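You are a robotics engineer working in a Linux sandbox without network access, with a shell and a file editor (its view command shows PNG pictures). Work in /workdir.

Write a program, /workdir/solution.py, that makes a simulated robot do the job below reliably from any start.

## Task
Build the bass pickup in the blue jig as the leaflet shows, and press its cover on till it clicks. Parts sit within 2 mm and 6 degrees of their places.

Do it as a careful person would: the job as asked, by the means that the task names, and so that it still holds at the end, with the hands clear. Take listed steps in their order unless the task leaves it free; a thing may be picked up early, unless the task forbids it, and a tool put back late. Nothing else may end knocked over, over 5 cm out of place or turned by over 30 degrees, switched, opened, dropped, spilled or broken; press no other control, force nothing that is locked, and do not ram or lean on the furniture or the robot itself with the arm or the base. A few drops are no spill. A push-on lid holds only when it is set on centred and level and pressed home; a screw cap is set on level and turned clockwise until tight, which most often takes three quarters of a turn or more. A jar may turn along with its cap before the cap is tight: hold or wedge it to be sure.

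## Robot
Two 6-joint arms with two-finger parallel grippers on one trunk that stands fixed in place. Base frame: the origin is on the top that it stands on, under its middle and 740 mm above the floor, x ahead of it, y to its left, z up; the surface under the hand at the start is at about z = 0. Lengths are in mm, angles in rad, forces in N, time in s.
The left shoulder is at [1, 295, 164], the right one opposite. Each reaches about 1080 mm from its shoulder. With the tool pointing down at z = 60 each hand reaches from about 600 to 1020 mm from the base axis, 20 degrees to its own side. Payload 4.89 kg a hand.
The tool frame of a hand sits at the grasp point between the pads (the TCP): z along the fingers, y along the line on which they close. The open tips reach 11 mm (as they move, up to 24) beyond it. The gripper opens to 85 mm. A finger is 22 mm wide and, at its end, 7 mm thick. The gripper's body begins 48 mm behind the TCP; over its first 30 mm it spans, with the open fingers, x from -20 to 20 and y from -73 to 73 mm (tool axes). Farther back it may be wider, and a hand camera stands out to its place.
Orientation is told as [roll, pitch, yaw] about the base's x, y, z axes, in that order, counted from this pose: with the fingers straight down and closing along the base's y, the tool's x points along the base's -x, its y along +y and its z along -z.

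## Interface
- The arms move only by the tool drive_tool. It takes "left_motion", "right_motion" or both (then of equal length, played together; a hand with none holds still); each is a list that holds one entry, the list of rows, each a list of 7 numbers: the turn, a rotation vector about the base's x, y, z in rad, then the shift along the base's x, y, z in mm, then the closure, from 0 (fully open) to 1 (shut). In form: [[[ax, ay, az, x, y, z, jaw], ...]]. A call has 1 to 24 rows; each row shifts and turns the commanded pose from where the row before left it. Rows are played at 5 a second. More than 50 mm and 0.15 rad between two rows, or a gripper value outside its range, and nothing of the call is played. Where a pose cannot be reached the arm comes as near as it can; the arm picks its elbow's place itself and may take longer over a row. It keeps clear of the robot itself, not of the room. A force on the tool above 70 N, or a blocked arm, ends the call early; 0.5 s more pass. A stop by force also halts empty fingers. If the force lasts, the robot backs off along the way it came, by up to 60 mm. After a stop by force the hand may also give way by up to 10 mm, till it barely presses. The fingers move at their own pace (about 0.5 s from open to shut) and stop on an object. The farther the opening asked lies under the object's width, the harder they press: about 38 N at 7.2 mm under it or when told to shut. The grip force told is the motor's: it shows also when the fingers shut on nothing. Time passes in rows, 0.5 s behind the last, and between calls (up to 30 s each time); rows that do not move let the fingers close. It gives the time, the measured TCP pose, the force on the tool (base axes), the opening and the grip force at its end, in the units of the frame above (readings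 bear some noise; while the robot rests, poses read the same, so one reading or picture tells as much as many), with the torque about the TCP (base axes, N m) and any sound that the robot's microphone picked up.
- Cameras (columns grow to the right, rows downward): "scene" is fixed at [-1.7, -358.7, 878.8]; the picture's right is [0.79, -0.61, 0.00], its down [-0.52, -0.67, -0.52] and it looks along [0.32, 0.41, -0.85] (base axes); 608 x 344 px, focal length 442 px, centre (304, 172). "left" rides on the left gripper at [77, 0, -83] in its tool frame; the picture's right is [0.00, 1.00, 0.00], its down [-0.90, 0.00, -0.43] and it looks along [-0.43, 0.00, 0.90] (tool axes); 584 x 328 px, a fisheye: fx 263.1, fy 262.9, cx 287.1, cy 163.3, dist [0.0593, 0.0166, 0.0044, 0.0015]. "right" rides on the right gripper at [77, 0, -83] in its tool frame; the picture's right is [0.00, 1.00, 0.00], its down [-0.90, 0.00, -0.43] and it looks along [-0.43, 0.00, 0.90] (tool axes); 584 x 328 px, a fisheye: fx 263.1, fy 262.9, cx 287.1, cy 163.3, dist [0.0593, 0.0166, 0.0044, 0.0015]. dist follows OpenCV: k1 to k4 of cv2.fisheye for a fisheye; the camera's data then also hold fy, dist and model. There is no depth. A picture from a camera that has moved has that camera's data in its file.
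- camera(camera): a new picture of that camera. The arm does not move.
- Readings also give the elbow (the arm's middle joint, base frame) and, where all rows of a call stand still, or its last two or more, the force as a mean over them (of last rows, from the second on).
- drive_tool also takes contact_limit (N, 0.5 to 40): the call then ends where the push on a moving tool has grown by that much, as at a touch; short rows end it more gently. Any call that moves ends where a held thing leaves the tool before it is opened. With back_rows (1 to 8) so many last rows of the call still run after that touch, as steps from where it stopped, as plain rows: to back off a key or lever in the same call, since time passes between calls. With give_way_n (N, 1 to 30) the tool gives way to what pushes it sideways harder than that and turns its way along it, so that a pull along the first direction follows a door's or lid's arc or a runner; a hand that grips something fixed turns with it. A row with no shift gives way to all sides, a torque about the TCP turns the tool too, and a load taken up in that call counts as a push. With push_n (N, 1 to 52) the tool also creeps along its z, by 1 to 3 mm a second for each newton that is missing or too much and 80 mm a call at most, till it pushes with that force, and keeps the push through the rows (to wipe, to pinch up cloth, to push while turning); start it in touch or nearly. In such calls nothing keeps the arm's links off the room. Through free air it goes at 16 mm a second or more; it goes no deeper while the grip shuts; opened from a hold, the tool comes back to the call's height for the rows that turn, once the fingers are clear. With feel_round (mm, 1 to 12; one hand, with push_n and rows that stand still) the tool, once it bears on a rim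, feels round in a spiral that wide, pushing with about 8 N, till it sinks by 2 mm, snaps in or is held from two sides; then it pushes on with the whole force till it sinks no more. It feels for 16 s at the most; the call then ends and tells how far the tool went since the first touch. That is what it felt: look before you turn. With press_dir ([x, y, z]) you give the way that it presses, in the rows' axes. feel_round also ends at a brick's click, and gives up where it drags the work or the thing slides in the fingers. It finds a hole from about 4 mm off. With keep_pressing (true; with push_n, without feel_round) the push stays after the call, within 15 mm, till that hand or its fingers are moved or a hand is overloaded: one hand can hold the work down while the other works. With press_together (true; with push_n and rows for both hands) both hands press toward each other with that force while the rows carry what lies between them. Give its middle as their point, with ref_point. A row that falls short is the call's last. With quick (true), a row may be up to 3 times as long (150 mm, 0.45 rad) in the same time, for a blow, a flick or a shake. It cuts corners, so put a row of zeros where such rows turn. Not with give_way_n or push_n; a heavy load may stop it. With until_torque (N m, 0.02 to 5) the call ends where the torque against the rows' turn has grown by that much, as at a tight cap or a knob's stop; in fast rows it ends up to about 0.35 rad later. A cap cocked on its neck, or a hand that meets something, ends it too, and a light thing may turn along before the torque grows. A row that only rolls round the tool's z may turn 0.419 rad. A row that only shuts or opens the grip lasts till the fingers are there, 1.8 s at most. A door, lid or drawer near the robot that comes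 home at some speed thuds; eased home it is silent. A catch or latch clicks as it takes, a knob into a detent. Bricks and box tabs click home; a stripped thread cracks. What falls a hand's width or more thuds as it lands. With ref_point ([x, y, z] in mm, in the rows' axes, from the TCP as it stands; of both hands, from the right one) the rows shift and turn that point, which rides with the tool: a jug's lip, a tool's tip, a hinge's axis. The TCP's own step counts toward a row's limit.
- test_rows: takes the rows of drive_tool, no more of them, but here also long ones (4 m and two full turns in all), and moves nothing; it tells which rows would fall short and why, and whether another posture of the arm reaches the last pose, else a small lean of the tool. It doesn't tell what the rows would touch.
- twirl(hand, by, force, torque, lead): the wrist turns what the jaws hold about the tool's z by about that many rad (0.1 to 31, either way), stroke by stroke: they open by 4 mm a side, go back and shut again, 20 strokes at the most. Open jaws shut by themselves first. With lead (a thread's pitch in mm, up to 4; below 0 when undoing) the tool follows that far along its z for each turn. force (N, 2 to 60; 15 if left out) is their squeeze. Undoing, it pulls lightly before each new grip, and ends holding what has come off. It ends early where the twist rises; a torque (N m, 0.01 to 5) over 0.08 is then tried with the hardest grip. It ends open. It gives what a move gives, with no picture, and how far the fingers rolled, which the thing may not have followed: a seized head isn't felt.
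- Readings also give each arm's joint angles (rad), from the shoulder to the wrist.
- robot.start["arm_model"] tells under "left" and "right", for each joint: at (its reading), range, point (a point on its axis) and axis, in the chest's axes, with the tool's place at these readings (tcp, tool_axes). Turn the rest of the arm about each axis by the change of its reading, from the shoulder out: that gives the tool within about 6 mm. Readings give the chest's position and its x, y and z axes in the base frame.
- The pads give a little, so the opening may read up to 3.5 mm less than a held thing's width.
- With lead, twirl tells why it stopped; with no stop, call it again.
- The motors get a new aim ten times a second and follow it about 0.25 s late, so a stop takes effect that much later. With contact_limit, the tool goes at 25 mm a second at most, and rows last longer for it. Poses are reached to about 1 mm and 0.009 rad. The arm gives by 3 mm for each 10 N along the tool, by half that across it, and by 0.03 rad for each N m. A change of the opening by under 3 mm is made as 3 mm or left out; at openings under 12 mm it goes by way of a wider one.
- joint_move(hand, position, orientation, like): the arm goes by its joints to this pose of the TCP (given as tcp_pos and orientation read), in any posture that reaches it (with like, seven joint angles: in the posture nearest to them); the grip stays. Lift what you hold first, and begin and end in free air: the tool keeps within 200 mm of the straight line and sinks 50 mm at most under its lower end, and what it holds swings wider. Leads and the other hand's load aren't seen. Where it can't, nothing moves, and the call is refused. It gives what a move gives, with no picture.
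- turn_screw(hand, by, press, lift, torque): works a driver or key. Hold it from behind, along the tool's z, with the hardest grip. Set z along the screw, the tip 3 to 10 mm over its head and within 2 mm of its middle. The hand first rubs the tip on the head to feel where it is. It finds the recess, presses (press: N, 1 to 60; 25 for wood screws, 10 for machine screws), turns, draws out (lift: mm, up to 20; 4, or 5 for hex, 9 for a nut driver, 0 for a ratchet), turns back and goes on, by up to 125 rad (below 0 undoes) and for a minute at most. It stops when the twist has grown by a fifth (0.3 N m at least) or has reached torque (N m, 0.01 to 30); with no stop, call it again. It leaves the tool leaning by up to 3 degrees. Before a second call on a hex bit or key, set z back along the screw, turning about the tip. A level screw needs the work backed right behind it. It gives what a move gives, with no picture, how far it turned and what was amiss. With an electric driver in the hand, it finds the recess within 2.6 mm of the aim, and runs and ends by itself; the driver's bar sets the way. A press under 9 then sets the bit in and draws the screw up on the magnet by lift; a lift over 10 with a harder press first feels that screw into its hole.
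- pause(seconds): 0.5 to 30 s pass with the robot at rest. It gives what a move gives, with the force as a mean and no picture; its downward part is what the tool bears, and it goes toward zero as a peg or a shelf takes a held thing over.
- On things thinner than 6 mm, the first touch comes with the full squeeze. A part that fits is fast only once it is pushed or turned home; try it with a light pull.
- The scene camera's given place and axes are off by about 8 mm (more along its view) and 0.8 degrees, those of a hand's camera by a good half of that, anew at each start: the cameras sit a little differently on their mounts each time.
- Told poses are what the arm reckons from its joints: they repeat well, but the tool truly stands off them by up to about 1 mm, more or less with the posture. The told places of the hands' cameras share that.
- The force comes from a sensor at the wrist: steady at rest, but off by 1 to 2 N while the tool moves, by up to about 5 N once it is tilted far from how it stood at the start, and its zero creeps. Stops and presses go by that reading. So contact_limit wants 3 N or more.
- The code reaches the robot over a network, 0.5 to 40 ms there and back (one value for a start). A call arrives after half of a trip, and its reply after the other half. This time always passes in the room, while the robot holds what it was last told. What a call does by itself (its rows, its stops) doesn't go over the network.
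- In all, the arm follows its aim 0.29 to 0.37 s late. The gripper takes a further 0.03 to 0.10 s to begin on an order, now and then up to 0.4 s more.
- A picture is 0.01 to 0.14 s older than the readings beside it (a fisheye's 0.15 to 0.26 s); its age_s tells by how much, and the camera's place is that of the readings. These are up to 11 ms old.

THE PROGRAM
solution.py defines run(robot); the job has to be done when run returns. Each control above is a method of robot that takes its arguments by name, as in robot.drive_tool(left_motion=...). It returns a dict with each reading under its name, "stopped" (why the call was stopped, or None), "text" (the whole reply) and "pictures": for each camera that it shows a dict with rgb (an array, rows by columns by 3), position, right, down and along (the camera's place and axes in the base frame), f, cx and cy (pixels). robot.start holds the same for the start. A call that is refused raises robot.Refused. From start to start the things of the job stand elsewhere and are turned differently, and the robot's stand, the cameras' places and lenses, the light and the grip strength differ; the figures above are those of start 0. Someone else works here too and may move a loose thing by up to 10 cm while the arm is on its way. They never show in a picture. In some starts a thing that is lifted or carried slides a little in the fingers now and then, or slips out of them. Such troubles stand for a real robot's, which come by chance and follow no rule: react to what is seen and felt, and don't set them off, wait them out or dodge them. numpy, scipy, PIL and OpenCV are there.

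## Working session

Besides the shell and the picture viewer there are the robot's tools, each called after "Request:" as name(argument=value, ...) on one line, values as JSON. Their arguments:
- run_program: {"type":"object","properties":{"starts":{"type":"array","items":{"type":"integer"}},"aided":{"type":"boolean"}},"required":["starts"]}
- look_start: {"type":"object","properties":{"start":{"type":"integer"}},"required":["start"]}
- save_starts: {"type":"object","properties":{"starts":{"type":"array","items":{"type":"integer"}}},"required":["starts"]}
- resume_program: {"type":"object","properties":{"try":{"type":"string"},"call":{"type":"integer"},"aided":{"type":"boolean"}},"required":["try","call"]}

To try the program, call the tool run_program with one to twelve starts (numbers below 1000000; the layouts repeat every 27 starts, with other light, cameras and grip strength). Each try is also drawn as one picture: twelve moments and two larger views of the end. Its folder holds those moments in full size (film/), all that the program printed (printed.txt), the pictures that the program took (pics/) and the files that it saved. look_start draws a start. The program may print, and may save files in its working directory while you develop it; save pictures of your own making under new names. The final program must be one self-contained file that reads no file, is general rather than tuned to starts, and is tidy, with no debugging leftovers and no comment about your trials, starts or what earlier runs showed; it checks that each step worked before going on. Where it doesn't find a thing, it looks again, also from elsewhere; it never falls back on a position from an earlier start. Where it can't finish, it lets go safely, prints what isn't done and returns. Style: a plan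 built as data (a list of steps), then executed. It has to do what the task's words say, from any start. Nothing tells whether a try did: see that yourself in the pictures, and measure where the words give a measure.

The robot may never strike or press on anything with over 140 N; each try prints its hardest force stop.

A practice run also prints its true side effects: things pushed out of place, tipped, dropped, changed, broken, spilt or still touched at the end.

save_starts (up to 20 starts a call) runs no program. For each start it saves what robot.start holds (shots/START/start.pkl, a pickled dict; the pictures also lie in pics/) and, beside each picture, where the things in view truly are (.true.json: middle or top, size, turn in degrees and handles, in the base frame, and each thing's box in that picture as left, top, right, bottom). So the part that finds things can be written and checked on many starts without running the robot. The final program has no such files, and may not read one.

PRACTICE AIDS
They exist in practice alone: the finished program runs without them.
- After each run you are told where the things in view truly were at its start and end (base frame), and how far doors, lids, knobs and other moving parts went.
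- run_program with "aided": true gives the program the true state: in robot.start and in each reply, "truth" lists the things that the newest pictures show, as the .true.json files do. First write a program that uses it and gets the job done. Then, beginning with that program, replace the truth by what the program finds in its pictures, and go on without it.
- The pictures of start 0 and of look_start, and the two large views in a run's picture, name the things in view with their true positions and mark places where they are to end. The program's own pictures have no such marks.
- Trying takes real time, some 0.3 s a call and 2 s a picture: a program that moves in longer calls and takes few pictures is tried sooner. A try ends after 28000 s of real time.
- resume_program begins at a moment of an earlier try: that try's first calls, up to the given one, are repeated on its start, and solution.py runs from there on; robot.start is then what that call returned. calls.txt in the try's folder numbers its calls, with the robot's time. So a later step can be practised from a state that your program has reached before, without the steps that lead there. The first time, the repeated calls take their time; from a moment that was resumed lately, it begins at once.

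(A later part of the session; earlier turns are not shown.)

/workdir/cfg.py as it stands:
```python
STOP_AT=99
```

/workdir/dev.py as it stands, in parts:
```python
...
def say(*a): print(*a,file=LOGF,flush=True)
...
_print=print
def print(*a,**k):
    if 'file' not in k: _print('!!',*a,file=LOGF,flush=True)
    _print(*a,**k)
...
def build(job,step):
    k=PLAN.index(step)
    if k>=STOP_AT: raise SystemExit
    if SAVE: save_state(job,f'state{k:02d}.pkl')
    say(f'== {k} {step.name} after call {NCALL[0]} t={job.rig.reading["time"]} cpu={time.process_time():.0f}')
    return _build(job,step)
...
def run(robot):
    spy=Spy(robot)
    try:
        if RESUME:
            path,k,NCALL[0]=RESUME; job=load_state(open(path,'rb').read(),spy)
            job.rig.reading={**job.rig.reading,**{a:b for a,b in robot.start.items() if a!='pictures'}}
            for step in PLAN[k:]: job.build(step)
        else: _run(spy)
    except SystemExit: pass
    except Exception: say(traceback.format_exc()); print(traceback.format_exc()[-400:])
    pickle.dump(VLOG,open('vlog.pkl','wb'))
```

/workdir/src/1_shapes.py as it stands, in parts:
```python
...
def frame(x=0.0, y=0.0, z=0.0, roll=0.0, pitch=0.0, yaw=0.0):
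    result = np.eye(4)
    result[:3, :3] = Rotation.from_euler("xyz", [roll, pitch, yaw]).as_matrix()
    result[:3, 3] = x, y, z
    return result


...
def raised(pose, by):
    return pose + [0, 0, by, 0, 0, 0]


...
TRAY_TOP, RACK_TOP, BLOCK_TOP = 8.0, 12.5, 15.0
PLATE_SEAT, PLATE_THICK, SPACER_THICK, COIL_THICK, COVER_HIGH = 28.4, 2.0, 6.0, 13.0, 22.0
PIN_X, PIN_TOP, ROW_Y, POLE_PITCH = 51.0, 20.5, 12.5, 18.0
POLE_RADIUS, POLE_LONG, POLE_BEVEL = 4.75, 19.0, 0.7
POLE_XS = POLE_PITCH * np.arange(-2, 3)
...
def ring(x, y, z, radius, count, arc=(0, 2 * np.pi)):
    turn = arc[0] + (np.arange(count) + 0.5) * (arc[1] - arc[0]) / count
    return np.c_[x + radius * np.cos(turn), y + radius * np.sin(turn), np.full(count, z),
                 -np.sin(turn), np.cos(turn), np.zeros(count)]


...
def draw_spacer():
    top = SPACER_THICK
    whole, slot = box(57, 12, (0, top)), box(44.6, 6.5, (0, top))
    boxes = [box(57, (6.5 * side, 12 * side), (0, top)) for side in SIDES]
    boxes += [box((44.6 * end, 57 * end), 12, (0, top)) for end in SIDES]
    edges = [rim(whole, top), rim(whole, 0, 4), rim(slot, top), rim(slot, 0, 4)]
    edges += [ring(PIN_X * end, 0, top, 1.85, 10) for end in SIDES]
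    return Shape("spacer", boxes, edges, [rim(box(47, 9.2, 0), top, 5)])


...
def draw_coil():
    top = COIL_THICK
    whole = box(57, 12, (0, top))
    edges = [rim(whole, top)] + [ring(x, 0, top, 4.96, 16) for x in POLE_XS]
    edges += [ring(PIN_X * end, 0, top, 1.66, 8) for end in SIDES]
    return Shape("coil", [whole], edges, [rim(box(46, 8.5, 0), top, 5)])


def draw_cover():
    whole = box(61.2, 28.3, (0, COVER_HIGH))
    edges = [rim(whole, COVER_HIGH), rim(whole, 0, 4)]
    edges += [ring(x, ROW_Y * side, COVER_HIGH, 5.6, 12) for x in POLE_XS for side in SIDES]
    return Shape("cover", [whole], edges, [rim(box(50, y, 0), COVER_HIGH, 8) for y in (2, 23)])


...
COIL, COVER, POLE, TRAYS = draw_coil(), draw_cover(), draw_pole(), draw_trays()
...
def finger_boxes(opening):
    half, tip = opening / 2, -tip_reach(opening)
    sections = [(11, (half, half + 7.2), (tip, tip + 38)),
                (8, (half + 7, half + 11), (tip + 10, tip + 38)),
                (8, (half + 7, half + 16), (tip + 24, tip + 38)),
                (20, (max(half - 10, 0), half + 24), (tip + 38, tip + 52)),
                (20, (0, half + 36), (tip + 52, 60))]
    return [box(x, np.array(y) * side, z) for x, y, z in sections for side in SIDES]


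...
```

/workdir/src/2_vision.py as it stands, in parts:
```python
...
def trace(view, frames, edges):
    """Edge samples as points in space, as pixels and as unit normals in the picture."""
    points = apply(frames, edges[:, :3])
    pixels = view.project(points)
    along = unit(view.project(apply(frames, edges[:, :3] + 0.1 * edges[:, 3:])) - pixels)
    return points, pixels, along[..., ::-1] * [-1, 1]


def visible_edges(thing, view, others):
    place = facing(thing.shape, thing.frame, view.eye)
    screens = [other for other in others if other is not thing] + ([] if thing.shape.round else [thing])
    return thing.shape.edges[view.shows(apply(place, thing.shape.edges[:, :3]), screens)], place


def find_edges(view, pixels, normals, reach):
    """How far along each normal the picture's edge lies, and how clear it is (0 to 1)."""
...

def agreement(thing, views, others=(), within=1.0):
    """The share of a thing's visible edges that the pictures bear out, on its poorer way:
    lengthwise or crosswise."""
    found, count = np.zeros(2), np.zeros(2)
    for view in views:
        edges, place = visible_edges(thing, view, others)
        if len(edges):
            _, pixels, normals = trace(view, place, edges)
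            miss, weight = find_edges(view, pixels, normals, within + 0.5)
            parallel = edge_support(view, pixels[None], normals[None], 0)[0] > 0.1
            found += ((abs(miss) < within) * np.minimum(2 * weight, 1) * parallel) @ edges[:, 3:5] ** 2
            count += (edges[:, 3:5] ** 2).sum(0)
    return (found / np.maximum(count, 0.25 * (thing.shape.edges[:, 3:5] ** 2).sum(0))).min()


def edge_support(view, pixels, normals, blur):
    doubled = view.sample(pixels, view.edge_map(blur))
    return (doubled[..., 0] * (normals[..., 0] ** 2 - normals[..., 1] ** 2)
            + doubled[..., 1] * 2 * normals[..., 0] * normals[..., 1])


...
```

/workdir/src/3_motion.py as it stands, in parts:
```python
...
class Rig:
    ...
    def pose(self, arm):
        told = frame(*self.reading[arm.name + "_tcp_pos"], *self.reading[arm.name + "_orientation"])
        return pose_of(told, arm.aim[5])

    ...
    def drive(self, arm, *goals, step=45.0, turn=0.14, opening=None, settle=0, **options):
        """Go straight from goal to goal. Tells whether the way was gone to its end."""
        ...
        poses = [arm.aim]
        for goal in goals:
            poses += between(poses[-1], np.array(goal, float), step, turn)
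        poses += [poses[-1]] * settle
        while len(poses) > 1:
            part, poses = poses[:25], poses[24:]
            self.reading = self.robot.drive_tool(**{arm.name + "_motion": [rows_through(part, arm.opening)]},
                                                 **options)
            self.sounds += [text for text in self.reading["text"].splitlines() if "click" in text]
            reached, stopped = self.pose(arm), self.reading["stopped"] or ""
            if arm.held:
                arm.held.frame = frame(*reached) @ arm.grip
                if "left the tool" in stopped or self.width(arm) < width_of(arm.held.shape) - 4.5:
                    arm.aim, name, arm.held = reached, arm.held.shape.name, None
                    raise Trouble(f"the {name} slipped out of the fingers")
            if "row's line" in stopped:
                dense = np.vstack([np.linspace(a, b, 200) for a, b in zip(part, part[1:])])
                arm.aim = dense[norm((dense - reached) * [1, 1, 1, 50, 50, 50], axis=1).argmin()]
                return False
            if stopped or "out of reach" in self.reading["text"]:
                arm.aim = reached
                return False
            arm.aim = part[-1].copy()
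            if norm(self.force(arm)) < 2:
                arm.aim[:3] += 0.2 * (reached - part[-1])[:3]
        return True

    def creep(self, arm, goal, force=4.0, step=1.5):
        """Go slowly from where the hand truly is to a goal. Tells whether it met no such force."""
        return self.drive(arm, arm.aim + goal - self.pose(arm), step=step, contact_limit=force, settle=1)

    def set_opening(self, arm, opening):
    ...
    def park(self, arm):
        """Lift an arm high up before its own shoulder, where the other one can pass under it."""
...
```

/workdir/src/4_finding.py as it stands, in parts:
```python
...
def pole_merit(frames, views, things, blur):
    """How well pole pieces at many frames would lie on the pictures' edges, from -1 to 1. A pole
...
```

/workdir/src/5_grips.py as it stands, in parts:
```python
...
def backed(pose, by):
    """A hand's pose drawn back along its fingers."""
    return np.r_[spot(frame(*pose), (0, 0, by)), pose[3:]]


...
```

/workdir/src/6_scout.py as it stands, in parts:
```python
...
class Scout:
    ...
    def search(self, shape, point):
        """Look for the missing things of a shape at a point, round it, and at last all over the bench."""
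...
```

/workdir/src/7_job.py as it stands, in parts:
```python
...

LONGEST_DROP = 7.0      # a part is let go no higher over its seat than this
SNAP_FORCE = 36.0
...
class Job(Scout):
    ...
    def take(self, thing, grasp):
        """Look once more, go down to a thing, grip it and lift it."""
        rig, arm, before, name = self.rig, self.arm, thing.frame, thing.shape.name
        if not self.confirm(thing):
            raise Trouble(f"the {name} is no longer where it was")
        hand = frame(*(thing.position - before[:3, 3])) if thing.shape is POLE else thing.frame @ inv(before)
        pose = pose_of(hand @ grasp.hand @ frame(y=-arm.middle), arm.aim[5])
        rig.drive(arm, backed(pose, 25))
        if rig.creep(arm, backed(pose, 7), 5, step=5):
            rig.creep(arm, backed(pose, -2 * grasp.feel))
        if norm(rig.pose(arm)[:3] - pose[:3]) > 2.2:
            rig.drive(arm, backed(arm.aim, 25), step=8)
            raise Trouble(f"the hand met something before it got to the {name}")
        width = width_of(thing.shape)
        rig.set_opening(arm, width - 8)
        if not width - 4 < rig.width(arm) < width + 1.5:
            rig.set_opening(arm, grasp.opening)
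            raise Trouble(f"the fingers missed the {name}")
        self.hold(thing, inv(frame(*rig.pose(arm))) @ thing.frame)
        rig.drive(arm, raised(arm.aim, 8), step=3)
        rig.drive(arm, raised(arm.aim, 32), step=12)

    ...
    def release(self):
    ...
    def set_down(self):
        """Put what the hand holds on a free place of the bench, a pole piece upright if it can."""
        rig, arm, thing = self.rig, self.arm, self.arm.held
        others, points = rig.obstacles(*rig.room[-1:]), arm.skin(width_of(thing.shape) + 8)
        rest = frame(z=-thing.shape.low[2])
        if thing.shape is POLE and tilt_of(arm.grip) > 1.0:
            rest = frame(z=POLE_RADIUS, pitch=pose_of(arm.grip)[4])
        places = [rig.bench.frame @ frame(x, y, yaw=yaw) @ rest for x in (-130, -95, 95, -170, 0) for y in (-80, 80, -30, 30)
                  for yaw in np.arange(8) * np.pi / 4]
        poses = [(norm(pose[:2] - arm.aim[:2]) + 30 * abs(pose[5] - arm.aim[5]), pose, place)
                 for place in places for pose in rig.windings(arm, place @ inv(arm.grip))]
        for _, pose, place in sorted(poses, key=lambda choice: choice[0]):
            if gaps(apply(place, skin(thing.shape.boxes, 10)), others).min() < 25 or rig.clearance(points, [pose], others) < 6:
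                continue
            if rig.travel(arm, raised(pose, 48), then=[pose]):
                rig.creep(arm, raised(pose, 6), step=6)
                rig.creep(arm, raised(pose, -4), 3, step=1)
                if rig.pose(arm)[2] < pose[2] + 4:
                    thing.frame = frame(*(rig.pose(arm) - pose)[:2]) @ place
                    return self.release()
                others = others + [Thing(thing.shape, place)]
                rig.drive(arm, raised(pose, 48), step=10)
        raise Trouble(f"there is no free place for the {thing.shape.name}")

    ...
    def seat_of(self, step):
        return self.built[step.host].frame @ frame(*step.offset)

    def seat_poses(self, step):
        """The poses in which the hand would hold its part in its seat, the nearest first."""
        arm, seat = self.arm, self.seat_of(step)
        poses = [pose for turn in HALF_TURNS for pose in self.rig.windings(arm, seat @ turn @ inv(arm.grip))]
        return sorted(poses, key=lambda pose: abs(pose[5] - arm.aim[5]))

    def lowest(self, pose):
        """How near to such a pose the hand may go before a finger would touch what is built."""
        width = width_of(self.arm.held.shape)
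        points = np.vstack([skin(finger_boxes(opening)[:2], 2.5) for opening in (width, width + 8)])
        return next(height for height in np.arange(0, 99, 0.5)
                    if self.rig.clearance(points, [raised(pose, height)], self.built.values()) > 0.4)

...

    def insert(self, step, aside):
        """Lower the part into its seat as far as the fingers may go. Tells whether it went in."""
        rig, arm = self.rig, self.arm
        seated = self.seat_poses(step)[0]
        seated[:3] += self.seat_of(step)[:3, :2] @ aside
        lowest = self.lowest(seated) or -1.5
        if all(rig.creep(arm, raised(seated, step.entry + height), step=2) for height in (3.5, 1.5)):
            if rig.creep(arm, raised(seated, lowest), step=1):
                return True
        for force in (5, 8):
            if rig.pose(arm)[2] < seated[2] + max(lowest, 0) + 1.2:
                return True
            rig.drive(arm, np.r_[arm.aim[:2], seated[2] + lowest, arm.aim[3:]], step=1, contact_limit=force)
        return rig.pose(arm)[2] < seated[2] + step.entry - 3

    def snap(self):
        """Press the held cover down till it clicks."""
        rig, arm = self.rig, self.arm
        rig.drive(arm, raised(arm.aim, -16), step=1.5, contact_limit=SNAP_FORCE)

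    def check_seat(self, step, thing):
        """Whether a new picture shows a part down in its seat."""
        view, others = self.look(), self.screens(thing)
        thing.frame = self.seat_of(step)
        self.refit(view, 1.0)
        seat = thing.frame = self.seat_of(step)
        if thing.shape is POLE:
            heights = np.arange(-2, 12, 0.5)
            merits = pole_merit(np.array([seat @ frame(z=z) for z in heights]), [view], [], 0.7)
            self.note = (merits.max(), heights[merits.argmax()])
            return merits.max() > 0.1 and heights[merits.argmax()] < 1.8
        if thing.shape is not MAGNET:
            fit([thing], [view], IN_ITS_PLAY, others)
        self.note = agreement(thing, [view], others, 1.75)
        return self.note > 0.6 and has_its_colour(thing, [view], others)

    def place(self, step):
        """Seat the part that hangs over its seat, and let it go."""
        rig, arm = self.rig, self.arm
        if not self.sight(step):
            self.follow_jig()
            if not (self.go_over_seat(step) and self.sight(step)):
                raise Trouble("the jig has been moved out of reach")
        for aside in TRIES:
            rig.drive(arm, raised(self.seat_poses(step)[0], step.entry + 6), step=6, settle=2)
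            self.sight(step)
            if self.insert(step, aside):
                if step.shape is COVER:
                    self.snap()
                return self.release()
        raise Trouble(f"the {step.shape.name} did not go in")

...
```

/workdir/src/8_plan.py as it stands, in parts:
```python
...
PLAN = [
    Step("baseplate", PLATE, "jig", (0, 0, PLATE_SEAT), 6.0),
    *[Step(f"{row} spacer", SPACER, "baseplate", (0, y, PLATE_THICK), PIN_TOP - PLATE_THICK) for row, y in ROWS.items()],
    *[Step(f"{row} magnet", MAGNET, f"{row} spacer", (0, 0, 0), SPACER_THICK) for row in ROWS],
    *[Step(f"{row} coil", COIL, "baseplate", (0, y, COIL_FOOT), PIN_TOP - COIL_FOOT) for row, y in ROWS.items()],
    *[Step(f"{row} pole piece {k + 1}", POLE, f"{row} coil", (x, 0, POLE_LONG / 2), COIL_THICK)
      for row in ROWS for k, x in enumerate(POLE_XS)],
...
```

```bash
cd /workdir && grep -o "\['.*'\]" runs/011_start0/log.txt | cut -c1-120 | sort | uniq -c; python - <<'E'
s=open('/workdir/src/1_shapes.py').read()
s=s.replace("= 28.4, 2.0, 6.0, 13.0, 22.0","= 28.4, 2.0, 6.0, 12.4, 22.0")
s=s.replace("[ring(x, 0, top, 4.96, 16) for x in POLE_XS]","[ring(x, 0, top, 4.8, 16) for x in POLE_XS]").replace("ring(PIN_X * end, 0, top, 1.66, 8)","ring(PIN_X * end, 0, top, 1.55, 8)").replace("ring(PIN_X * end, 0, top, 1.85, 10)","ring(PIN_X * end, 0, top, 1.7, 10)")
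s=s.replace("COVER_HIGH, 5.6, 12)","COVER_HIGH, 5.45, 12)")
s=s.replace("(20, (max(half - 10, 0), half + 24), (tip + 38, tip + 52))","(20, (max(half - 10, 6), half + 24), (tip + 38, tip + 52))")
open('/workdir/src/1_shapes.py','w').write(s)

s=open('/workdir/src/2_vision.py').read()
a=s.index("def agreement("); b=s.index("def edge_support(")
s=s[:a]+'''def agreement(group, views, others=(), within=1.0):
    """The share of the visible edges of things that the pictures bear out to within some pixels, on
    their poorer way: lengthwise or crosswise."""
    found, count = np.zeros(2), np.zeros(2)
    for thing, view in itertools.product(group, views):
        edges, place = visible_edges(thing, view, others)
        if len(edges):
            _, pixels, normals = trace(view, place, edges)
            miss, weight = find_edges(view, pixels, normals, within + 0.5)
            parallel = edge_support(view, pixels[None], normals[None], 0)[0] > 0.1
            found += ((abs(miss) < within) * np.minimum(2 * weight, 1) * parallel) @ edges[:, 3:5] ** 2
            count += (edges[:, 3:5] ** 2).sum(0)
    return (found / np.maximum(count, 0.25 * (group[0].shape.edges[:, 3:5] ** 2).sum(0))).min()


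'''+s[b:]
open('/workdir/src/2_vision.py','w').write(s)
import re,glob
for f in glob.glob('/workdir/src/[4-7]_*.py')+['/workdir/dev.py']:
    s=open(f).read()
    s=re.sub(r"agreement\((thing|askew|target|jig|job\.arm\.held|job\.built\['jig'\]),",r"agreement([\1],",s)
    open(f,'w').write(s)

s=open('/workdir/src/6_scout.py').read()
s=s.replace("if agreement([jig], [view], others) < 0.4:","if agreement([jig, *parts], [view], others) < 0.4:")
open('/workdir/src/6_scout.py','w').write(s)

s=open('/workdir/src/3_motion.py').read()
s=s.replace('''            self.sounds += [text for text in self.reading["text"].splitlines() if "click" in text]
''','''            self.sounds += [text for text in self.reading["text"].splitlines() if text.startswith("heard")]
''')
s=s.replace("arm.aim[:3] += 0.2 * (reached - part[-1])[:3]","arm.aim += 0.3 * (reached - part[-1])")
s=s.replace('''    def creep(self, arm, goal, force=4.0, step=1.5):
        """Go slowly from where the hand truly is to a goal. Tells whether it met no such force."""
        return self.drive(arm, arm.aim + goal - self.pose(arm), step=step, contact_limit=force, settle=1)
''','''    def creep(self, arm, *goals, force=4.0, step=1.5):
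        """Go slowly from goal to goal. Tells whether the hand met no such force."""
        return self.drive(arm, *goals, step=step, contact_limit=force, settle=1)
''')
open('/workdir/src/3_motion.py','w').write(s)

s=open('/workdir/src/7_job.py').read()
s=s.replace("rig.creep(arm, backed(pose, 7), 5, step=5)","rig.creep(arm, backed(pose, 7), force=5, step=5)").replace("rig.creep(arm, raised(pose, -4), 3, step=1)","rig.creep(arm, raised(pose, -4), force=3, step=1)")
a=s.index("    def insert("); b=s.index("    def check_seat(")
s=s[:a]+'''    def insert(self, step, aside):
        """Lower the part into its seat as far as the fingers may go. Tells whether it went in."""
        rig, arm = self.rig, self.arm
        seated = self.seat_poses(step)[0]
        seated[:3] += self.seat_of(step)[:3, :2] @ aside
        lowest = self.lowest(seated) or -1.0
        rig.creep(arm, raised(seated, step.entry + 3.5), step=2)
        if rig.creep(arm, raised(seated, step.entry + 2), raised(seated, lowest), force=5, step=1):
            return True
        for force in (8, 11):
            if rig.pose(arm)[2] < seated[2] + max(lowest, 0) + 1.5:
                return True
            rig.creep(arm, np.r_[arm.aim[:2], seated[2] + lowest, arm.aim[3:]], force=force, step=1)
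        return rig.pose(arm)[2] < seated[2] + min(step.entry - 3.5, LONGEST_DROP)

    def snap(self):
        """Press the held cover down. Tells whether it clicked."""
        rig, arm = self.rig, self.arm
        rig.creep(arm, raised(arm.aim, -16), force=SNAP_FORCE)
        return any("snap" in sound or "click" in sound for sound in rig.sounds)

'''+s[b:]
s=s.replace("self.built.values()) > 0.4)","self.built.values()) > 0.7)").replace("LONGEST_DROP = 7.0 ","LONGEST_DROP = 7.6 ")
s=s.replace('''                if step.shape is COVER:
                    self.snap()
                return self.release()
''','''                if step.shape is not COVER or self.snap():
                    return self.release()
''')
s=s.replace('''            heights = np.arange(-2, 12, 0.5)
            merits = pole_merit(np.array([seat @ frame(z=z) for z in heights]), [view], [], 0.7)
''','''            heights = np.arange(-2, 12, 0.5)
            merits = pole_merit(np.array([seat @ frame(z=z) for z in heights]), [view], [], 0.7)
''')
s+='''
    def withdraw(self):
        """Put down whatever is still held and take the hands clear of the work."""
        rig, arm = self.rig, self.arm
        if arm.held:
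            self.set_down()
        rig.park(arm)
'''
open('/workdir/src/7_job.py','w').write(s)
s=open('/workdir/src/8_plan.py').read()
s=s.replace("        job.build(step)\n","        job.build(step)\n    job.withdraw()\n")
s=s.replace("PIN_TOP - PLATE_THICK)","PIN_TOP - PLATE_THICK)").replace("(x, 0, POLE_LONG / 2), COIL_THICK)","(x, 0, POLE_LONG / 2), COIL_THICK + 1)")
open('/workdir/src/8_plan.py','w').write(s)
s=open('/workdir/dev.py').read()
s=s.replace("            for step in PLAN[k:]: job.build(step)\n","            for step in PLAN[k:]: job.build(step)\n            job.withdraw()\n")
s=s.replace("    pickle.dump(VLOG","    say('END calls',NCALL[0],'cpu',round(time.process_time()))\n    pickle.dump(VLOG")
s=s.replace("print(traceback.format_exc()[-400:])","_print(traceback.format_exc()[-150:])")
s=s.replace("round(agreement([job.built['jig']],[v],o),2)","round(agreement(list(job.built.values()),[v],o),2)")
open('/workdir/dev.py','w').write(s)
E
cat > summ.py <<'E'
import sys,re,glob
for d in sorted(glob.glob(sys.argv[1]+'*'),key=lambda d:int(d.split('start')[-1])):
    L=open(d+'/log.txt').read().splitlines(); out=[]; step=None; n=0; notes=[]
    for l in L:
        if l.startswith('=='): step=int(l.split()[1])
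        elif l.startswith(' insert False'): notes.append(f'{step}x')
        elif l.startswith(' set_down'): notes.append(f'{step}sd')
        elif l.startswith(' grasp left'): notes.append(f'{step}L')
        elif l.startswith(' search'): notes.append(f'{step}search(m{l.split("missing")[1].split()[0]})')
        elif l.startswith('!!'): notes.append(f'\n      [{l[3:]}]')
        elif 'heard' in l: notes.append(f'{step}:'+re.search(r"heard: ([^']*)",l)[1])
        elif 'stopped' in l and 'left the tool' not in l: notes.append(f'{step}STOPPED')
        elif re.match(r'\S*(Error|Trouble|Refused)',l): notes.append('\n    FAIL '+l[:200])
    print(d.split('/')[-1],'last step',step,L[-1][:40],'|',' '.join(notes))
E
python build.py dev.py cfg.py
```

```text
      1 ['heard: snap']
1748 lines
```

Request:
run_program(starts=[1,7,12,19])

```text
start 1: the program ran to its end; ended at 257 s after 205 calls; force stops 0; side effects: none; picture: runs/012_start1/film.png
truly, at the start (base frame, mm): blue pickup jig middle [337.0, 112.0, 17.0], turned -14.0 degrees; brass baseplate middle [460.0, 290.0, 25.0], turned -90.0 degrees; white spacer frame middle [347.0, 290.0, 18.0], turned -90.0 degrees; grey magnet bar middle [265.0, 290.0, 18.0], turned -90.0 degrees; copper-wound coil middle [353.0, -120.0, 15.0], turned -90.0 degrees; white spacer frame middle [391.0, 290.0, 18.0], turned -90.0 degrees; grey magnet bar middle [307.0, 290.0, 18.0], turned -90.0 degrees; copper-wound coil middle [405.0, -120.0, 15.0], turned -90.0 degrees; steel pole piece middle [361.0, -199.0, 18.0], turned 7.0 degrees; steel pole piece middle [446.0, -23.0, 10.0], turned -148.0 degrees; steel pole piece middle [322.0, -133.0, 18.0], turned -166.0 degrees; steel pole piece middle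 [196.0, -264.0, 10.0], turned 98.0 degrees; steel pole piece middle [332.0, -222.0, 5.0], turned 2.0 degrees; steel pole piece middle [375.0, -43.0, 18.0], turned 152.0 degrees; steel pole piece middle [218.0, -86.0, 10.0], turned -38.0 degrees; steel pole piece middle [221.0, -143.0, 10.0], turned 85.0 degrees
truly, at the end (base frame, mm): blue pickup jig middle [337.0, 112.0, 17.0], turned -14.0 degrees; brass baseplate middle [337.0, 113.0, 38.0], turned -14.0 degrees; white spacer frame middle [347.0, 290.0, 18.0], turned -90.0 degrees; grey magnet bar middle [265.0, 290.0, 18.0], turned -90.0 degrees; copper-wound coil middle [353.0, -120.0, 15.0], turned -90.0 degrees; white spacer frame middle [391.0, 290.0, 18.0], turned -90.0 degrees; grey magnet bar middle [307.0, 290.0, 18.0], turned -90.0 degrees; copper-wound coil middle [405.0, -120.0, 15.0], turned -90.0 degrees; steel pole piece middle [361.0, -199.0, 18.0], turned 7.0 degrees; steel pole piece middle [446.0, -23.0, 10.0], turned -148.0 degrees; steel pole piece middle [322.0, -133.0, 18.0], turned -166.0 degrees; steel pole piece middle [196.0, -264.0, 10.0], turned 98.0 degrees; steel pole piece middle [332.0, -222.0, 5.0], turned 2.0 degrees; steel pole piece middle [375.0, -43.0, 18.0], turned 152.0 degrees; steel pole piece middle [218.0, -86.0, 10.0], turned -38.0 degrees; steel pole piece middle [221.0, -143.0, 10.0], turned 85.0 degrees
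baseplate: the baseplate is not in its seat
567, in fetch
    raise Trouble(f"there is no {step.shape.name} that a hand can take")
<run_path>.Trouble: there is no baseplate that a hand can take

start 7: the program ran to its end; ended at 360 s after 349 calls; force stops 0; side effects: none; picture: runs/012_start7/film.png
truly, at the start (base frame, mm): blue pickup jig middle [385.0, -155.0, 17.0], turned -146.0 degrees; brass baseplate middle [460.0, 40.0, 25.0], turned -90.0 degrees; white spacer frame middle [347.0, 40.0, 18.0], turned -90.0 degrees; grey magnet bar middle [265.0, 40.0, 18.0], turned -90.0 degrees; copper-wound coil middle [353.0, -370.0, 15.0], turned -90.0 degrees; white spacer frame middle [391.0, 40.0, 18.0], turned -90.0 degrees; grey magnet bar middle [307.0, 40.0, 18.0], turned -90.0 degrees; copper-wound coil middle [405.0, -370.0, 15.0], turned -90.0 degrees; steel pole piece middle [268.0, -276.0, 10.0], turned -128.0 degrees; steel pole piece middle [322.0, -357.0, 18.0], turned -84.0 degrees; steel pole piece middle [280.0, -500.0, 10.0], turned 166.0 degrees; steel pole piece middle [317.0, -468.0, 10.0], turned -168.0 degrees; steel pole piece middle [234.0, -435.0, 18.0], turned 15.0 degrees; steel pole piece middle [426.0, -468.0, 5.0], turned 1.0 degrees; steel pole piece middle [314.0, -277.0, 10.0], turned 118.0 degrees; steel pole piece middle [222.0, -410.0, 9.0], turned 168.0 degrees
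truly, at the end (base frame, mm): blue pickup jig middle [385.0, -155.0, 17.0], turned -146.0 degrees; brass baseplate middle [386.0, -155.0, 38.0], turned -146.0 degrees; white spacer frame middle [380.0, -145.0, 34.0], turned -146.0 degrees; grey magnet bar middle [381.0, -144.0, 37.0], turned -147.0 degrees; copper-wound coil middle [353.0, -370.0, 15.0], turned -90.0 degrees; white spacer frame middle [394.0, -166.0, 34.0], turned -146.0 degrees; grey magnet bar middle [394.0, -166.0, 34.0], turned -146.0 degrees; copper-wound coil middle [405.0, -370.0, 15.0], turned -90.0 degrees; steel pole piece middle [268.0, -276.0, 10.0], turned -128.0 degrees; steel pole piece middle [322.0, -357.0, 18.0], turned -84.0 degrees; steel pole piece middle [280.0, -500.0, 10.0], turned 166.0 degrees; steel pole piece middle [317.0, -468.0, 10.0], turned -168.0 degrees; steel pole piece middle [234.0, -435.0, 18.0], turned 15.0 degrees; steel pole piece middle [426.0, -468.0, 5.0], turned 1.0 degrees; steel pole piece middle [314.0, -277.0, 10.0], turned 118.0 degrees; steel pole piece middle [222.0, -410.0, 9.0], turned 168.0 degrees
near magnet: the magnet is not in its seat
e 1567, in fetch
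    raise Trouble(f"there is no {step.shape.name} that a hand can take")
<run_path>.Trouble: there is no magnet that a hand can take

start 12: the program ran to its end; ended at 419 s after 314 calls; force stops 0; side effects: bp magnet is still touched; picture: runs/012_start12/film.png
truly, at the start (base frame, mm): blue pickup jig middle [408.0, 88.0, 17.0], turned -106.0 degrees; brass baseplate middle [460.0, 290.0, 25.0], turned -90.0 degrees; white spacer frame middle [347.0, 290.0, 18.0], turned -90.0 degrees; grey magnet bar middle [265.0, 290.0, 18.0], turned -90.0 degrees; copper-wound coil middle [353.0, -91.0, 15.0], turned 99.0 degrees; white spacer frame middle [391.0, 290.0, 18.0], turned -90.0 degrees; grey magnet bar middle [307.0, 290.0, 18.0], turned -90.0 degrees; copper-wound coil middle [405.0, -120.0, 15.0], turned -90.0 degrees; steel pole piece middle [358.0, -215.0, 10.0], turned 39.0 degrees; steel pole piece middle [391.0, -211.0, 9.0], turned -139.0 degrees; steel pole piece middle [321.0, -250.0, 10.0], turned 128.0 degrees; steel pole piece middle [225.0, -243.0, 10.0], turned -38.0 degrees; steel pole piece middle [205.0, -202.0, 10.0], turned -78.0 degrees; steel pole piece middle [253.0, -25.0, 5.0], turned -178.0 degrees; steel pole piece middle [478.0, -115.0, 18.0], turned -79.0 degrees; steel pole piece middle [170.0, -249.0, 10.0], turned -141.0 degrees
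truly, at the end (base frame, mm): blue pickup jig middle [408.0, 88.0, 17.0], turned -106.0 degrees; brass baseplate middle [408.0, 88.0, 38.0], turned -106.0 degrees; white spacer frame middle [397.0, 92.0, 34.0], turned -106.0 degrees; grey magnet bar middle [196.0, 169.0, 51.0], turned -89.0 degrees; copper-wound coil middle [353.0, -91.0, 15.0], turned 99.0 degrees; white spacer frame middle [421.0, 85.0, 34.0], turned -106.0 degrees; grey magnet bar middle [422.0, 87.0, 37.0], turned -106.0 degrees; copper-wound coil middle [405.0, -120.0, 15.0], turned -90.0 degrees; steel pole piece middle [358.0, -215.0, 10.0], turned 39.0 degrees; steel pole piece middle [391.0, -211.0, 9.0], turned -139.0 degrees; steel pole piece middle [321.0, -250.0, 10.0], turned 128.0 degrees; steel pole piece middle [225.0, -243.0, 10.0], turned -38.0 degrees; steel pole piece middle [205.0, -202.0, 10.0], turned -78.0 degrees; steel pole piece middle [253.0, -25.0, 5.0], turned -178.0 degrees; steel pole piece middle [478.0, -115.0, 18.0], turned -79.0 degrees; steel pole piece middle [170.0, -249.0, 10.0], turned -141.0 degrees
far magnet: the magnet is not in its seat
far magnet: the magnet did not go in
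e 1452, in set_down
    raise Trouble(f"there is no free place for the {thing.shape.name}")
<run_path>.Trouble: there is no free place for the magnet

start 19: the program ran to its end; ended at 304 s after 236 calls; force stops 0; side effects: none; picture: runs/012_start19/film.png
truly, at the start (base frame, mm): blue pickup jig middle [310.0, 135.0, 17.0], turned -90.0 degrees; brass baseplate middle [443.0, 404.0, 20.0], turned 17.0 degrees; white spacer frame middle [297.0, 340.0, 18.0], turned -90.0 degrees; grey magnet bar middle [215.0, 340.0, 18.0], turned -90.0 degrees; copper-wound coil middle [303.0, -70.0, 15.0], turned -90.0 degrees; white spacer frame middle [341.0, 340.0, 18.0], turned -90.0 degrees; grey magnet bar middle [257.0, 340.0, 18.0], turned -90.0 degrees; copper-wound coil middle [355.0, -70.0, 15.0], turned -90.0 degrees; steel pole piece middle [393.0, 25.0, 10.0], turned 121.0 degrees; steel pole piece middle [180.0, 26.0, 10.0], turned 120.0 degrees; steel pole piece middle [149.0, -63.0, 10.0], turned 109.0 degrees; steel pole piece middle [211.0, -71.0, 18.0], turned -9.0 degrees; steel pole piece middle [269.0, -183.0, 10.0], turned -21.0 degrees; steel pole piece middle [320.0, -150.0, 18.0], turned 96.0 degrees; steel pole piece middle [186.0, -35.0, 18.0], turned 101.0 degrees; steel pole piece middle [168.0, -168.0, 10.0], turned 2.0 degrees
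truly, at the end (base frame, mm): blue pickup jig middle [310.0, 135.0, 17.0], turned -90.0 degrees; brass baseplate middle [310.0, 136.0, 41.0], turned 90.0 degrees; white spacer frame middle [297.0, 340.0, 18.0], turned -90.0 degrees; grey magnet bar middle [215.0, 340.0, 18.0], turned -90.0 degrees; copper-wound coil middle [303.0, -70.0, 15.0], turned -90.0 degrees; white spacer frame middle [341.0, 340.0, 18.0], turned -90.0 degrees; grey magnet bar middle [257.0, 340.0, 18.0], turned -90.0 degrees; copper-wound coil middle [355.0, -70.0, 15.0], turned -90.0 degrees; steel pole piece middle [393.0, 25.0, 10.0], turned 121.0 degrees; steel pole piece middle [180.0, 26.0, 10.0], turned 120.0 degrees; steel pole piece middle [149.0, -63.0, 10.0], turned 109.0 degrees; steel pole piece middle [211.0, -71.0, 18.0], turned -9.0 degrees; steel pole piece middle [269.0, -183.0, 10.0], turned -21.0 degrees; steel pole piece middle [320.0, -150.0, 18.0], turned 96.0 degrees; steel pole piece middle [186.0, -35.0, 18.0], turned 101.0 degrees; steel pole piece middle [168.0, -168.0, 10.0], turned 2.0 degrees
baseplate: the baseplate is not in its seat
567, in fetch
    raise Trouble(f"there is no {step.shape.name} that a hand can take")
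<run_path>.Trouble: there is no baseplate that a hand can take
```

```bash
cd /workdir; python summ.py runs/012; for s in 1 19; do echo "--- $s"; sed -n '/== 0/,/^!!/p' runs/012_start$s/log.txt | cut -c1-190; done
```

```text
012_start1 last step 0 END calls 205 cpu 49 | 
      [baseplate: the baseplate is not in its seat] 0search(m1) 0search(m1) 
    FAIL <run_path>.Trouble: there is no baseplate that a hand can take
012_start7 last step 4 END calls 349 cpu 66 | 
      [near magnet: the magnet is not in its seat] 4search(m1) 4search(m1) 
    FAIL <run_path>.Trouble: there is no magnet that a hand can take
012_start12 last step 3 END calls 314 cpu 56 | 
      [far magnet: the magnet is not in its seat] 3search(m1) 3x 3x 3x 3x 3x 3x 3x 3x 
      [far magnet: the magnet did not go in] 
    FAIL <run_path>.Trouble: the magnet did not go in 
    FAIL <run_path>.Trouble: there is no free place for the magnet
012_start19 last step 0 END calls 236 cpu 52 | 0L 
      [baseplate: the baseplate is not in its seat] 0search(m1) 0search(m1) 
    FAIL <run_path>.Trouble: there is no baseplate that a hand can take
--- 1
== 0 baseplate after call 73 t=114.0 cpu=34
   #75 r n8 d [ 14.74 273.16   5.72]  -> [460.9 289.7  76.9] [  -4    0 1569] F [-0.3  0.1  0.2] w 69.9  
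 grasp right at [460.19 290.54  14.64  -0.22  -0.14  90.08] cost 1.8 [460.12 290.5   31.86  -0.22  -0.14  90.08] 70.0 False
 confirm #76 baseplate True [460.01 290.42  14.92  -0.19  -0.17  90.04] 0.92
   #77 r n1 d [ -0.36   0.11 -19.74]  -> [461.  289.6  57.2] [  -3    0 1576] F [0.1 0.1 0.2] w 69.9  
   #78 r n5 d [ -0.28   0.26 -18.02] co=5 -> [460.2 290.7  39.1] [  -3    0 1578] F [-0.3  0.1  0.6] w 69.9  
   #79 r n6 d [-0.06 -0.09 -6.99] co=4.0 -> [460.3 290.5  32. ] [  -3    0 1569] F [0.  0.3 0.1] w 69.9  
   #80 r n1 d [0. 0. 0.]  -> [460.4 290.5  32.2] [  -3    0 1569] F [0.4 0.1 0.6] w 58.0  
   #81 r n3 d [0. 0. 8.]  -> [460.1 290.2  40. ] [  -3    0 1569] F [ 0.5  0.4 -1.3] w 58.0  
   #82 r n3 d [ 0.  0. 32.]  -> [460.1 290.4  72.5] [  -3    0 1569] F [-0.5  0.8 -1.6] w 58.0  
   #84 r n12 d [-123.44 -178.23   -0.35]  -> [337.5 112.   72. ] [   2   -3 2892] F [ 0.5  0.4 -1.8] w 58.0  
 sight #85 grip [ -0.19   0.4  -17.26   0.12  -0.18   0.14] ag 0.86 jig [336.4  112.22  -0.23   0.    -0.01 -14.16] 0.66 off seat [   1.08    0.17   26.56    0.13   -0.32 -179.99]
   #86 r n5 d [ -0.68   0.53 -14.47]  -> [336.5 112.7  58.2] [  -5    0 2892] F [-0.6  0.6 -1.4] w 58.0  
 sight #87 grip [ -0.19   0.4  -17.23   0.16  -0.17   0.14] ag 0.9 jig [336.19 112.24  -0.1   -0.    -0.01 -14.13] 0.77 off seat [  0.26   0.66  12.66  -0.18  -0.11 179.97]
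   #88 r n3 d [-0.29 -0.01 -2.63] co=4.0 -> [336.5 112.7  55.4] [  -5    0 2892] F [-0.1  0.8 -1.1] w 58.0  
   #89 r n12 d [ -0.14  -0.02 -10.61] co=5 -> [336.4 112.5  50. ] [  -5    0 2894] F [-0.5 -0.8 -1.2] w 58.0 STOP 
   #90 r n7 d [ 0.    0.   -5.47] co=8 -> [335.7 112.8  45.5] [  -5    0 2892] F [ 0.2 -0.1 -1. ] w 58.0  
 insert True (0, 0) err [-0.37  0.06 -0.03] [-0.12 -0.19 -0.03] lowest 0.0
   #91 r n2 d [0. 0. 0.]  -> [335.7 112.7  45.4] [  -5    0 2892] F [-0.2  0.   0.4] w 66.4  
   #92 r n3 d [-0.03 -0.03 10.  ]  -> [335.7 112.8  55.1] [  -5    0 2892] F [ 0.4  0.2 -0.6] w 66.4  
   #93 r n1 d [ 0.  0. 18.]  -> [335.6 112.5  73.1] [  -5    0 2892] F [-0.4  0.4 -0.3] w 66.4  
   #94 r n3 d [ 0.  0. 20.]  -> [336.1 113.   93. ] [  -5    0 2892] F [ 0.   0.1 -0.3] w 85.2  
 seat #95 False [-0.17  0.6  -0.    0.   -0.   -0.05] 1.0
!! baseplate: the baseplate is not in its seat
--- 19
== 0 baseplate after call 85 t=129.5 cpu=35
   #86 r n23 d [  46.08 -142.16  429.07]  -> [ 313.9 -284.5  499.5] [ 2 -3  4] F [0.4 0.3 0. ] w 85.2  
   #87 l n7 d [   0.     0.  -284.7]  -> [315.3 285.3 215.4] [-2  2  0] F [ 0.2 -0.4  0.6] w 85.2  
   #89 l n6 d [  25.62 -149.92  -88.72]  -> [340.6 135.4 126.1] [-2  0  0] F [ 0.1 -0.4  0.4] w 85.2  
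   #92 l n13 d [ 16.38 -58.88 -26.82]  -> [357.2  75.4  99.8] [   2  497 -904] F [-1.7 -0.7 -1.7] w 85.2  
   #95 l n12 d [-60.7   18.09   3.61]  -> [296.8  93.1 103.6] [   -2    98 -1897] F [-0.2 -0.2 -0.2] w 85.2  
   #98 l n10 d [-43.79   6.66   3.37]  -> [252.  100.1 107.6] [    5   398 -2599] F [0.6 0.4 0.2] w 85.2  
   #101 l n24 d [96.74 86.35 -6.85]  -> [348.1 186.8  99.8] [  0 494 628] F [ 0.1 -0.8 -1.2] w 85.2  
   #102 l n4 d [ 8.06  7.2  -0.57]  -> [356.3 193.8  99.2] [  2 502 895] F [-0.3 -0.2 -1.5] w 85.2  
   #105 l n13 d [-60.35 -17.75   3.7 ]  -> [295.7 176.6 102.6] [  -2  101 1901] F [ 0.5  0.3 -0.2] w 85.2  
   #108 l n14 d [135.32 224.22 -28.76]  -> [431.2 400.2  73.9] [ 16 148 290] F [-0.8 -1.1 -0.5] w 70.4  
 grasp left at [441.64 404.52   9.72   0.85   8.43  16.77] cost 7.9 [425.19 399.29  29.67   0.85   8.43  16.77] 70.0 False
 confirm #109 baseplate True [442.57 404.71   9.74   0.86   8.5   16.88] 1.0
   #110 l n1 d [ -1.75  -0.28 -19.66]  -> [429.2 400.1  54.3] [ 16 148 291] F [-0.1 -0.4 -0.3] w 70.4  
   #111 l n5 d [ -2.45  -0.49 -17.76] co=5 -> [427.1 399.3  35.9] [ 16 148 291] F [-0.5 -0.1 -0.2] w 70.4  
   #112 l n6 d [-1.   -0.09 -6.7 ] co=4.0 -> [426.6 399.9  30.2] [ 16 148 291] F [-1.1 -0.7 -0.7] w 70.4  
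   #113 l n1 d [0. 0. 0.]  -> [426.6 399.9  30.2] [ 14 148 298] F [-1.1 -0.7 -0.8] w 58.0  
   #114 l n3 d [0. 0. 8.]  -> [426.1 399.8  38. ] [ 14 148 298] F [-0.8 -1.  -2.6] w 58.0  
   #115 l n3 d [ 0.  0. 32.]  -> [425.9 399.7  70.2] [ 14 148 298] F [-0.6 -0.5 -2. ] w 58.0  
   #117 l n15 d [-116.1  -284.26    2.35]  -> [310.4 115.5  72.4] [   2    2 1571] F [-0.6 -0.2 -1. ] w 58.0  
 sight #118 grip [ 19.15   0.18 -17.91   0.1    0.69  -0.24] ag 1.0 jig [310.21 135.71  -0.09  -0.    -0.01 -90.02] 0.65 off seat [  0.47  -0.29  26.4    0.09   0.85 179.75]
   #119 l n5 d [  0.11   0.9  -14.36]  -> [310.4 115.9  57.7] [  -2  -14 1576] F [-0.2 -0.2 -1.3] w 58.0  
 sight #120 grip [ 19.1    0.19 -18.01   0.15   0.91  -0.22] ag 1.0 jig [310.3  135.78   0.1    0.    -0.01 -90.08] 0.6 off seat [  -0.02   -0.55   12.05   -0.07    0.21 -179.81]
   #121 l n3 d [ 0.07  0.18 -2.19] co=4.0 -> [309.6 116.5  56. ] [  -2  -12 1576] F [ 0.1 -0.1 -1.3] w 58.0  
   #122 l n12 d [  0.27  -0.03 -10.59] co=5 -> [311.  116.7  46.9] [  -5  -21 1578] F [-0.4 -0.8  0.3] w 58.0 STOP 
 insert True (0, 0) err [-0.3   0.51  0.69] [-0.13 -0.3   0.27] lowest 0.0
   #123 l n2 d [0. 0. 0.]  -> [311.  116.7  46.9] [  -5  -21 1578] F [-0.7 -0.6  0.3] w 66.4  
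   #124 l n3 d [-0.03 -0.17 10.  ]  -> [310.5 116.9  57. ] [  -5  -21 1578] F [-0.2 -0.3 -0.7] w 66.4  
   #125 l n1 d [ 0.  0. 18.]  -> [311.  116.1  74.7] [  -5  -21 1578] F [ 0.  -0.3  0.3] w 66.4  
   #126 l n3 d [ 0.  0. 20.]  -> [310.9 116.   94.4] [  -5  -21 1578] F [-0.3 -0.4 -0.2] w 85.2  
 seat #127 False [-0.84 -0.05  0.   -0.   -0.    0.45] 0.53
!! baseplate: the baseplate is not in its seat
```

```bash
cd /workdir && python - <<'E'
import cv2,numpy as np,glob
fs=['runs/012_start1/o095_seat.jpg','runs/012_start19/o127_seat.jpg','runs/012_start19/o109_confirm.jpg']+[sorted(glob.glob('runs/012_start7/o*_seat.jpg'))[-1]]+[sorted(glob.glob('runs/012_start12/o*_seat.jpg'))[-1]]+[sorted(glob.glob('runs/012_start12/o*_sight.jpg'))[-1]]
print(fs)
a=[cv2.imread(f)[:600,340:840] for f in fs]
cv2.imwrite('/workdir/v/a.png',np.vstack([np.hstack(a[:3]),np.hstack(a[3:])]))
E
sed -n '/== 4/,/^!!/p' runs/012_start7/log.txt | cut -c1-190 | tail -14;  sed -n '/== 3/,/^!!/p' runs/012_start12/log.txt | cut -c1-190 | tail -14; sed -n '/^!!/,$p' runs/012_start12/log.txt | grep -v "^   #" | cut -c1-190 | head -12
```

```text
['runs/012_start1/o095_seat.jpg', 'runs/012_start19/o127_seat.jpg', 'runs/012_start19/o109_confirm.jpg', 'runs/012_start7/o220_seat.jpg', 'runs/012_start12/o183_seat.jpg', 'runs/012_start12/o294_sight.jpg']
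   #208 r n3 d [ 0.  0. 32.]  -> [265.2  40.5  81. ] [   2    4 1576] F [ 0.6  1.  -0.3] w 11.9  
   #210 r n10 d [ 114.51 -185.36   16.68]  -> [ 380.1 -145.3   98.5] [  0  -3 587] F [ 0.3  0.9 -0.3] w 11.9  
 sight #211 grip [ -0.52   0.2  -26.77   0.02   0.12  -0.14] ag 0.94 jig [ 385.51 -155.38   -0.49   -0.05   -0.03 -146.4 ] 0.88 off seat [  0.26   0.39  41.83  -0.05  -0.14 179.84]
   #212 r n7 d [  0.19  -0.08 -29.3 ]  -> [ 380.1 -145.1   68.3] [  0  -3 588] F [0.8 0.7 0.1] w 11.9  
 sight #213 grip [ -1.79   0.31 -27.19  -0.01  -1.41  -0.58] ag 0.89 jig [ 385.54 -154.93   -0.13   -0.02   -0.04 -146.44] 0.84 off seat [  1.63   0.49  11.18  -0.03  -1.7  179.44]
   #214 r n3 d [ 1.73  1.51 -1.67] co=4.0 -> [ 381.5 -143.2   67.1] [ -1  23 597] F [0.4 0.7 0.3] w 11.9  
   #215 r n7 d [ 0.11 -0.11 -5.06] co=5 -> [ 382.4 -143.4   63.3] [  0  16 597] F [0.2 0.6 1. ] w 11.9 STOP 
 insert True (0, 0) err [-0.53  0.16  5.9 ] [-0.05 -0.53 -0.03] lowest 4.5
   #216 r n2 d [0. 0. 0.]  -> [ 382.4 -143.4   63.3] [  0  16 597] F [0.3 0.6 0.5] w 19.9  
   #217 r n3 d [ 0.19  0.12 10.  ]  -> [ 382.2 -143.5   73.1] [  0  16 597] F [ 0.7  0.8 -0.2] w 19.9  
   #218 r n1 d [ 0.  0. 18.]  -> [ 382.4 -143.6   91.9] [  0  16 597] F [ 1.   0.3 -0.1] w 19.9  
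   #219 r n3 d [ 0.  0. 20.]  -> [ 382.4 -143.5  111.5] [  0  16 597] F [ 0.4  0.6 -0.1] w 85.0  
 seat #220 False [-0.  0.  0.  0.  0.  0.] 0.51
!! near magnet: the magnet is not in its seat
   #171 r n3 d [ 0.  0. 32.]  -> [307.7 291.1  81.6] [  -9   -4 1576] F [ 0.6  0.  -1.3] w 11.9  
   #173 r n9 d [ 113.32 -206.     17.15]  -> [421.1  85.1  97.8] [  -2    0 1300] F [ 0.9 -0.6 -1.4] w 11.9  
 sight #174 grip [ -1.22   0.55 -26.73  -0.06   2.89  -0.29] ag 0.95 jig [ 407.92   88.51   -0.05   -0.01   -0.05 -105.68] 0.91 off seat [  1.44   0.17  40.96  -0.26   2.68 179.7 ]
   #175 r n7 d [ -0.02   0.53 -29.1 ]  -> [421.1  85.8  69.2] [   2  -47 1300] F [ 1.4 -0.2 -0.6] w 11.9  
 sight #176 grip [ -1.85   0.8  -26.37  -0.11   4.25  -0.22] ag 0.93 jig [ 408.09   88.59    0.     -0.04   -0.06 -105.71] 0.93 off seat [  0.18  -0.3   12.44  -0.13   1.34 179.85]
   #177 r n3 d [ 0.4  -0.08 -2.81] co=4.0 -> [420.9  85.7  66.7] [   0  -68 1301] F [ 0.2 -0.3 -1.8] w 11.9  
   #178 r n6 d [ 0.16 -0.05 -4.11] co=5 -> [421.8  85.6  62.6] [   4  -77 1300] F [ 0.5 -0.4 -1. ] w 11.9  
 insert True (0, 0) err [-0.15  0.33  5.77] [ 0.09 -0.22 -0.21] lowest 5.5
   #179 r n2 d [0. 0. 0.]  -> [421.8  85.6  62.6] [   4  -77 1300] F [ 0.7 -0.5 -0.6] w 20.1  
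   #180 r n3 d [-0.17 -0.73  9.97]  -> [421.1  85.5  72.7] [   4  -77 1300] F [ 0.4 -0.7 -0.9] w 20.1  
   #181 r n1 d [ 0.  0. 18.]  -> [421.1  85.4  90.2] [   4  -77 1300] F [ 1.1 -0.7 -0.9] w 20.1  
   #182 r n3 d [ 0.  0. 20.]  -> [421.1  85.3 110.5] [   4  -77 1300] F [ 0.4 -1.1 -0.6] w 85.1  
 seat #183 False [ 0. -0.  0. -0.  0. -0.] 0.5
!! far magnet: the magnet is not in its seat
!! far magnet: the magnet is not in its seat
 search magnet [420.87  85.79  30.55] missing 1 [array([264.47, 289.9 ,  13.98,  -0.19,  -0.53,  89.82])]
 grasp right at [264.47 289.9   13.98  -0.19  -0.53  89.82] cost 0.7 [264.37 289.65  41.38  -0.19  -0.53  89.82] 24.0 False
 confirm #241 magnet True [265.32 290.76  13.96  -0.19  -0.55  89.98] 1.0
 sight #250 grip [ -1.17   0.78 -27.14  -0.07   1.88  -0.34] ag 0.89 jig [ 408.35   88.45    0.07   -0.03   -0.06 -105.68] 0.9 off seat [  0.67   0.54  42.49  -0.13   1.72 179.84]
 sight #252 grip [ -1.38   0.66 -26.91  -0.05   2.32  -0.27] ag 0.94 jig [ 408.15   88.54    0.14    0.01   -0.08 -105.7 ] 0.9 off seat [ -0.32   0.81  12.4   -0.12   0.08 179.91]
 insert False (0, 0) err [-0.63  0.7   9.01] [-0.15 -0.45 -0.2 ] lowest 5.0
 sight #258 grip [ -2.08   0.73 -26.52  -0.07   2.95  -0.34] ag 0.89 jig [ 408.05   88.56   -0.08   -0.02   -0.07 -105.68] 0.91 off seat [ -0.33   0.83  12.43  -0.19   0.11 179.78]
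 insert False (0, 0) err [-0.14  0.79  9.49] [ 0.04  0.07 -0.34] lowest 5.5
 sight #264 grip [ -3.39   0.89 -25.5   -0.15   5.66  -0.71] ag 0.84 jig [ 408.03   88.55   -0.05    0.01   -0.08 -105.73] 0.92 off seat [  1.12   0.42  12.7   -0.08   2.58 179.42]
 insert False (0.8, 0) err [ 0.7   0.12 10.14] [0.16 0.55 0.02] lowest 6.5
 sight #270 grip [ -8.64   0.95 -24.42  -0.16   6.07  -0.76] ag 0.9 jig [ 408.14   88.56    0.05   -0.02   -0.05 -105.77] 0.92 off seat [   4.67   -0.14   11.74   -0.01   -0.51 -179.86]
```

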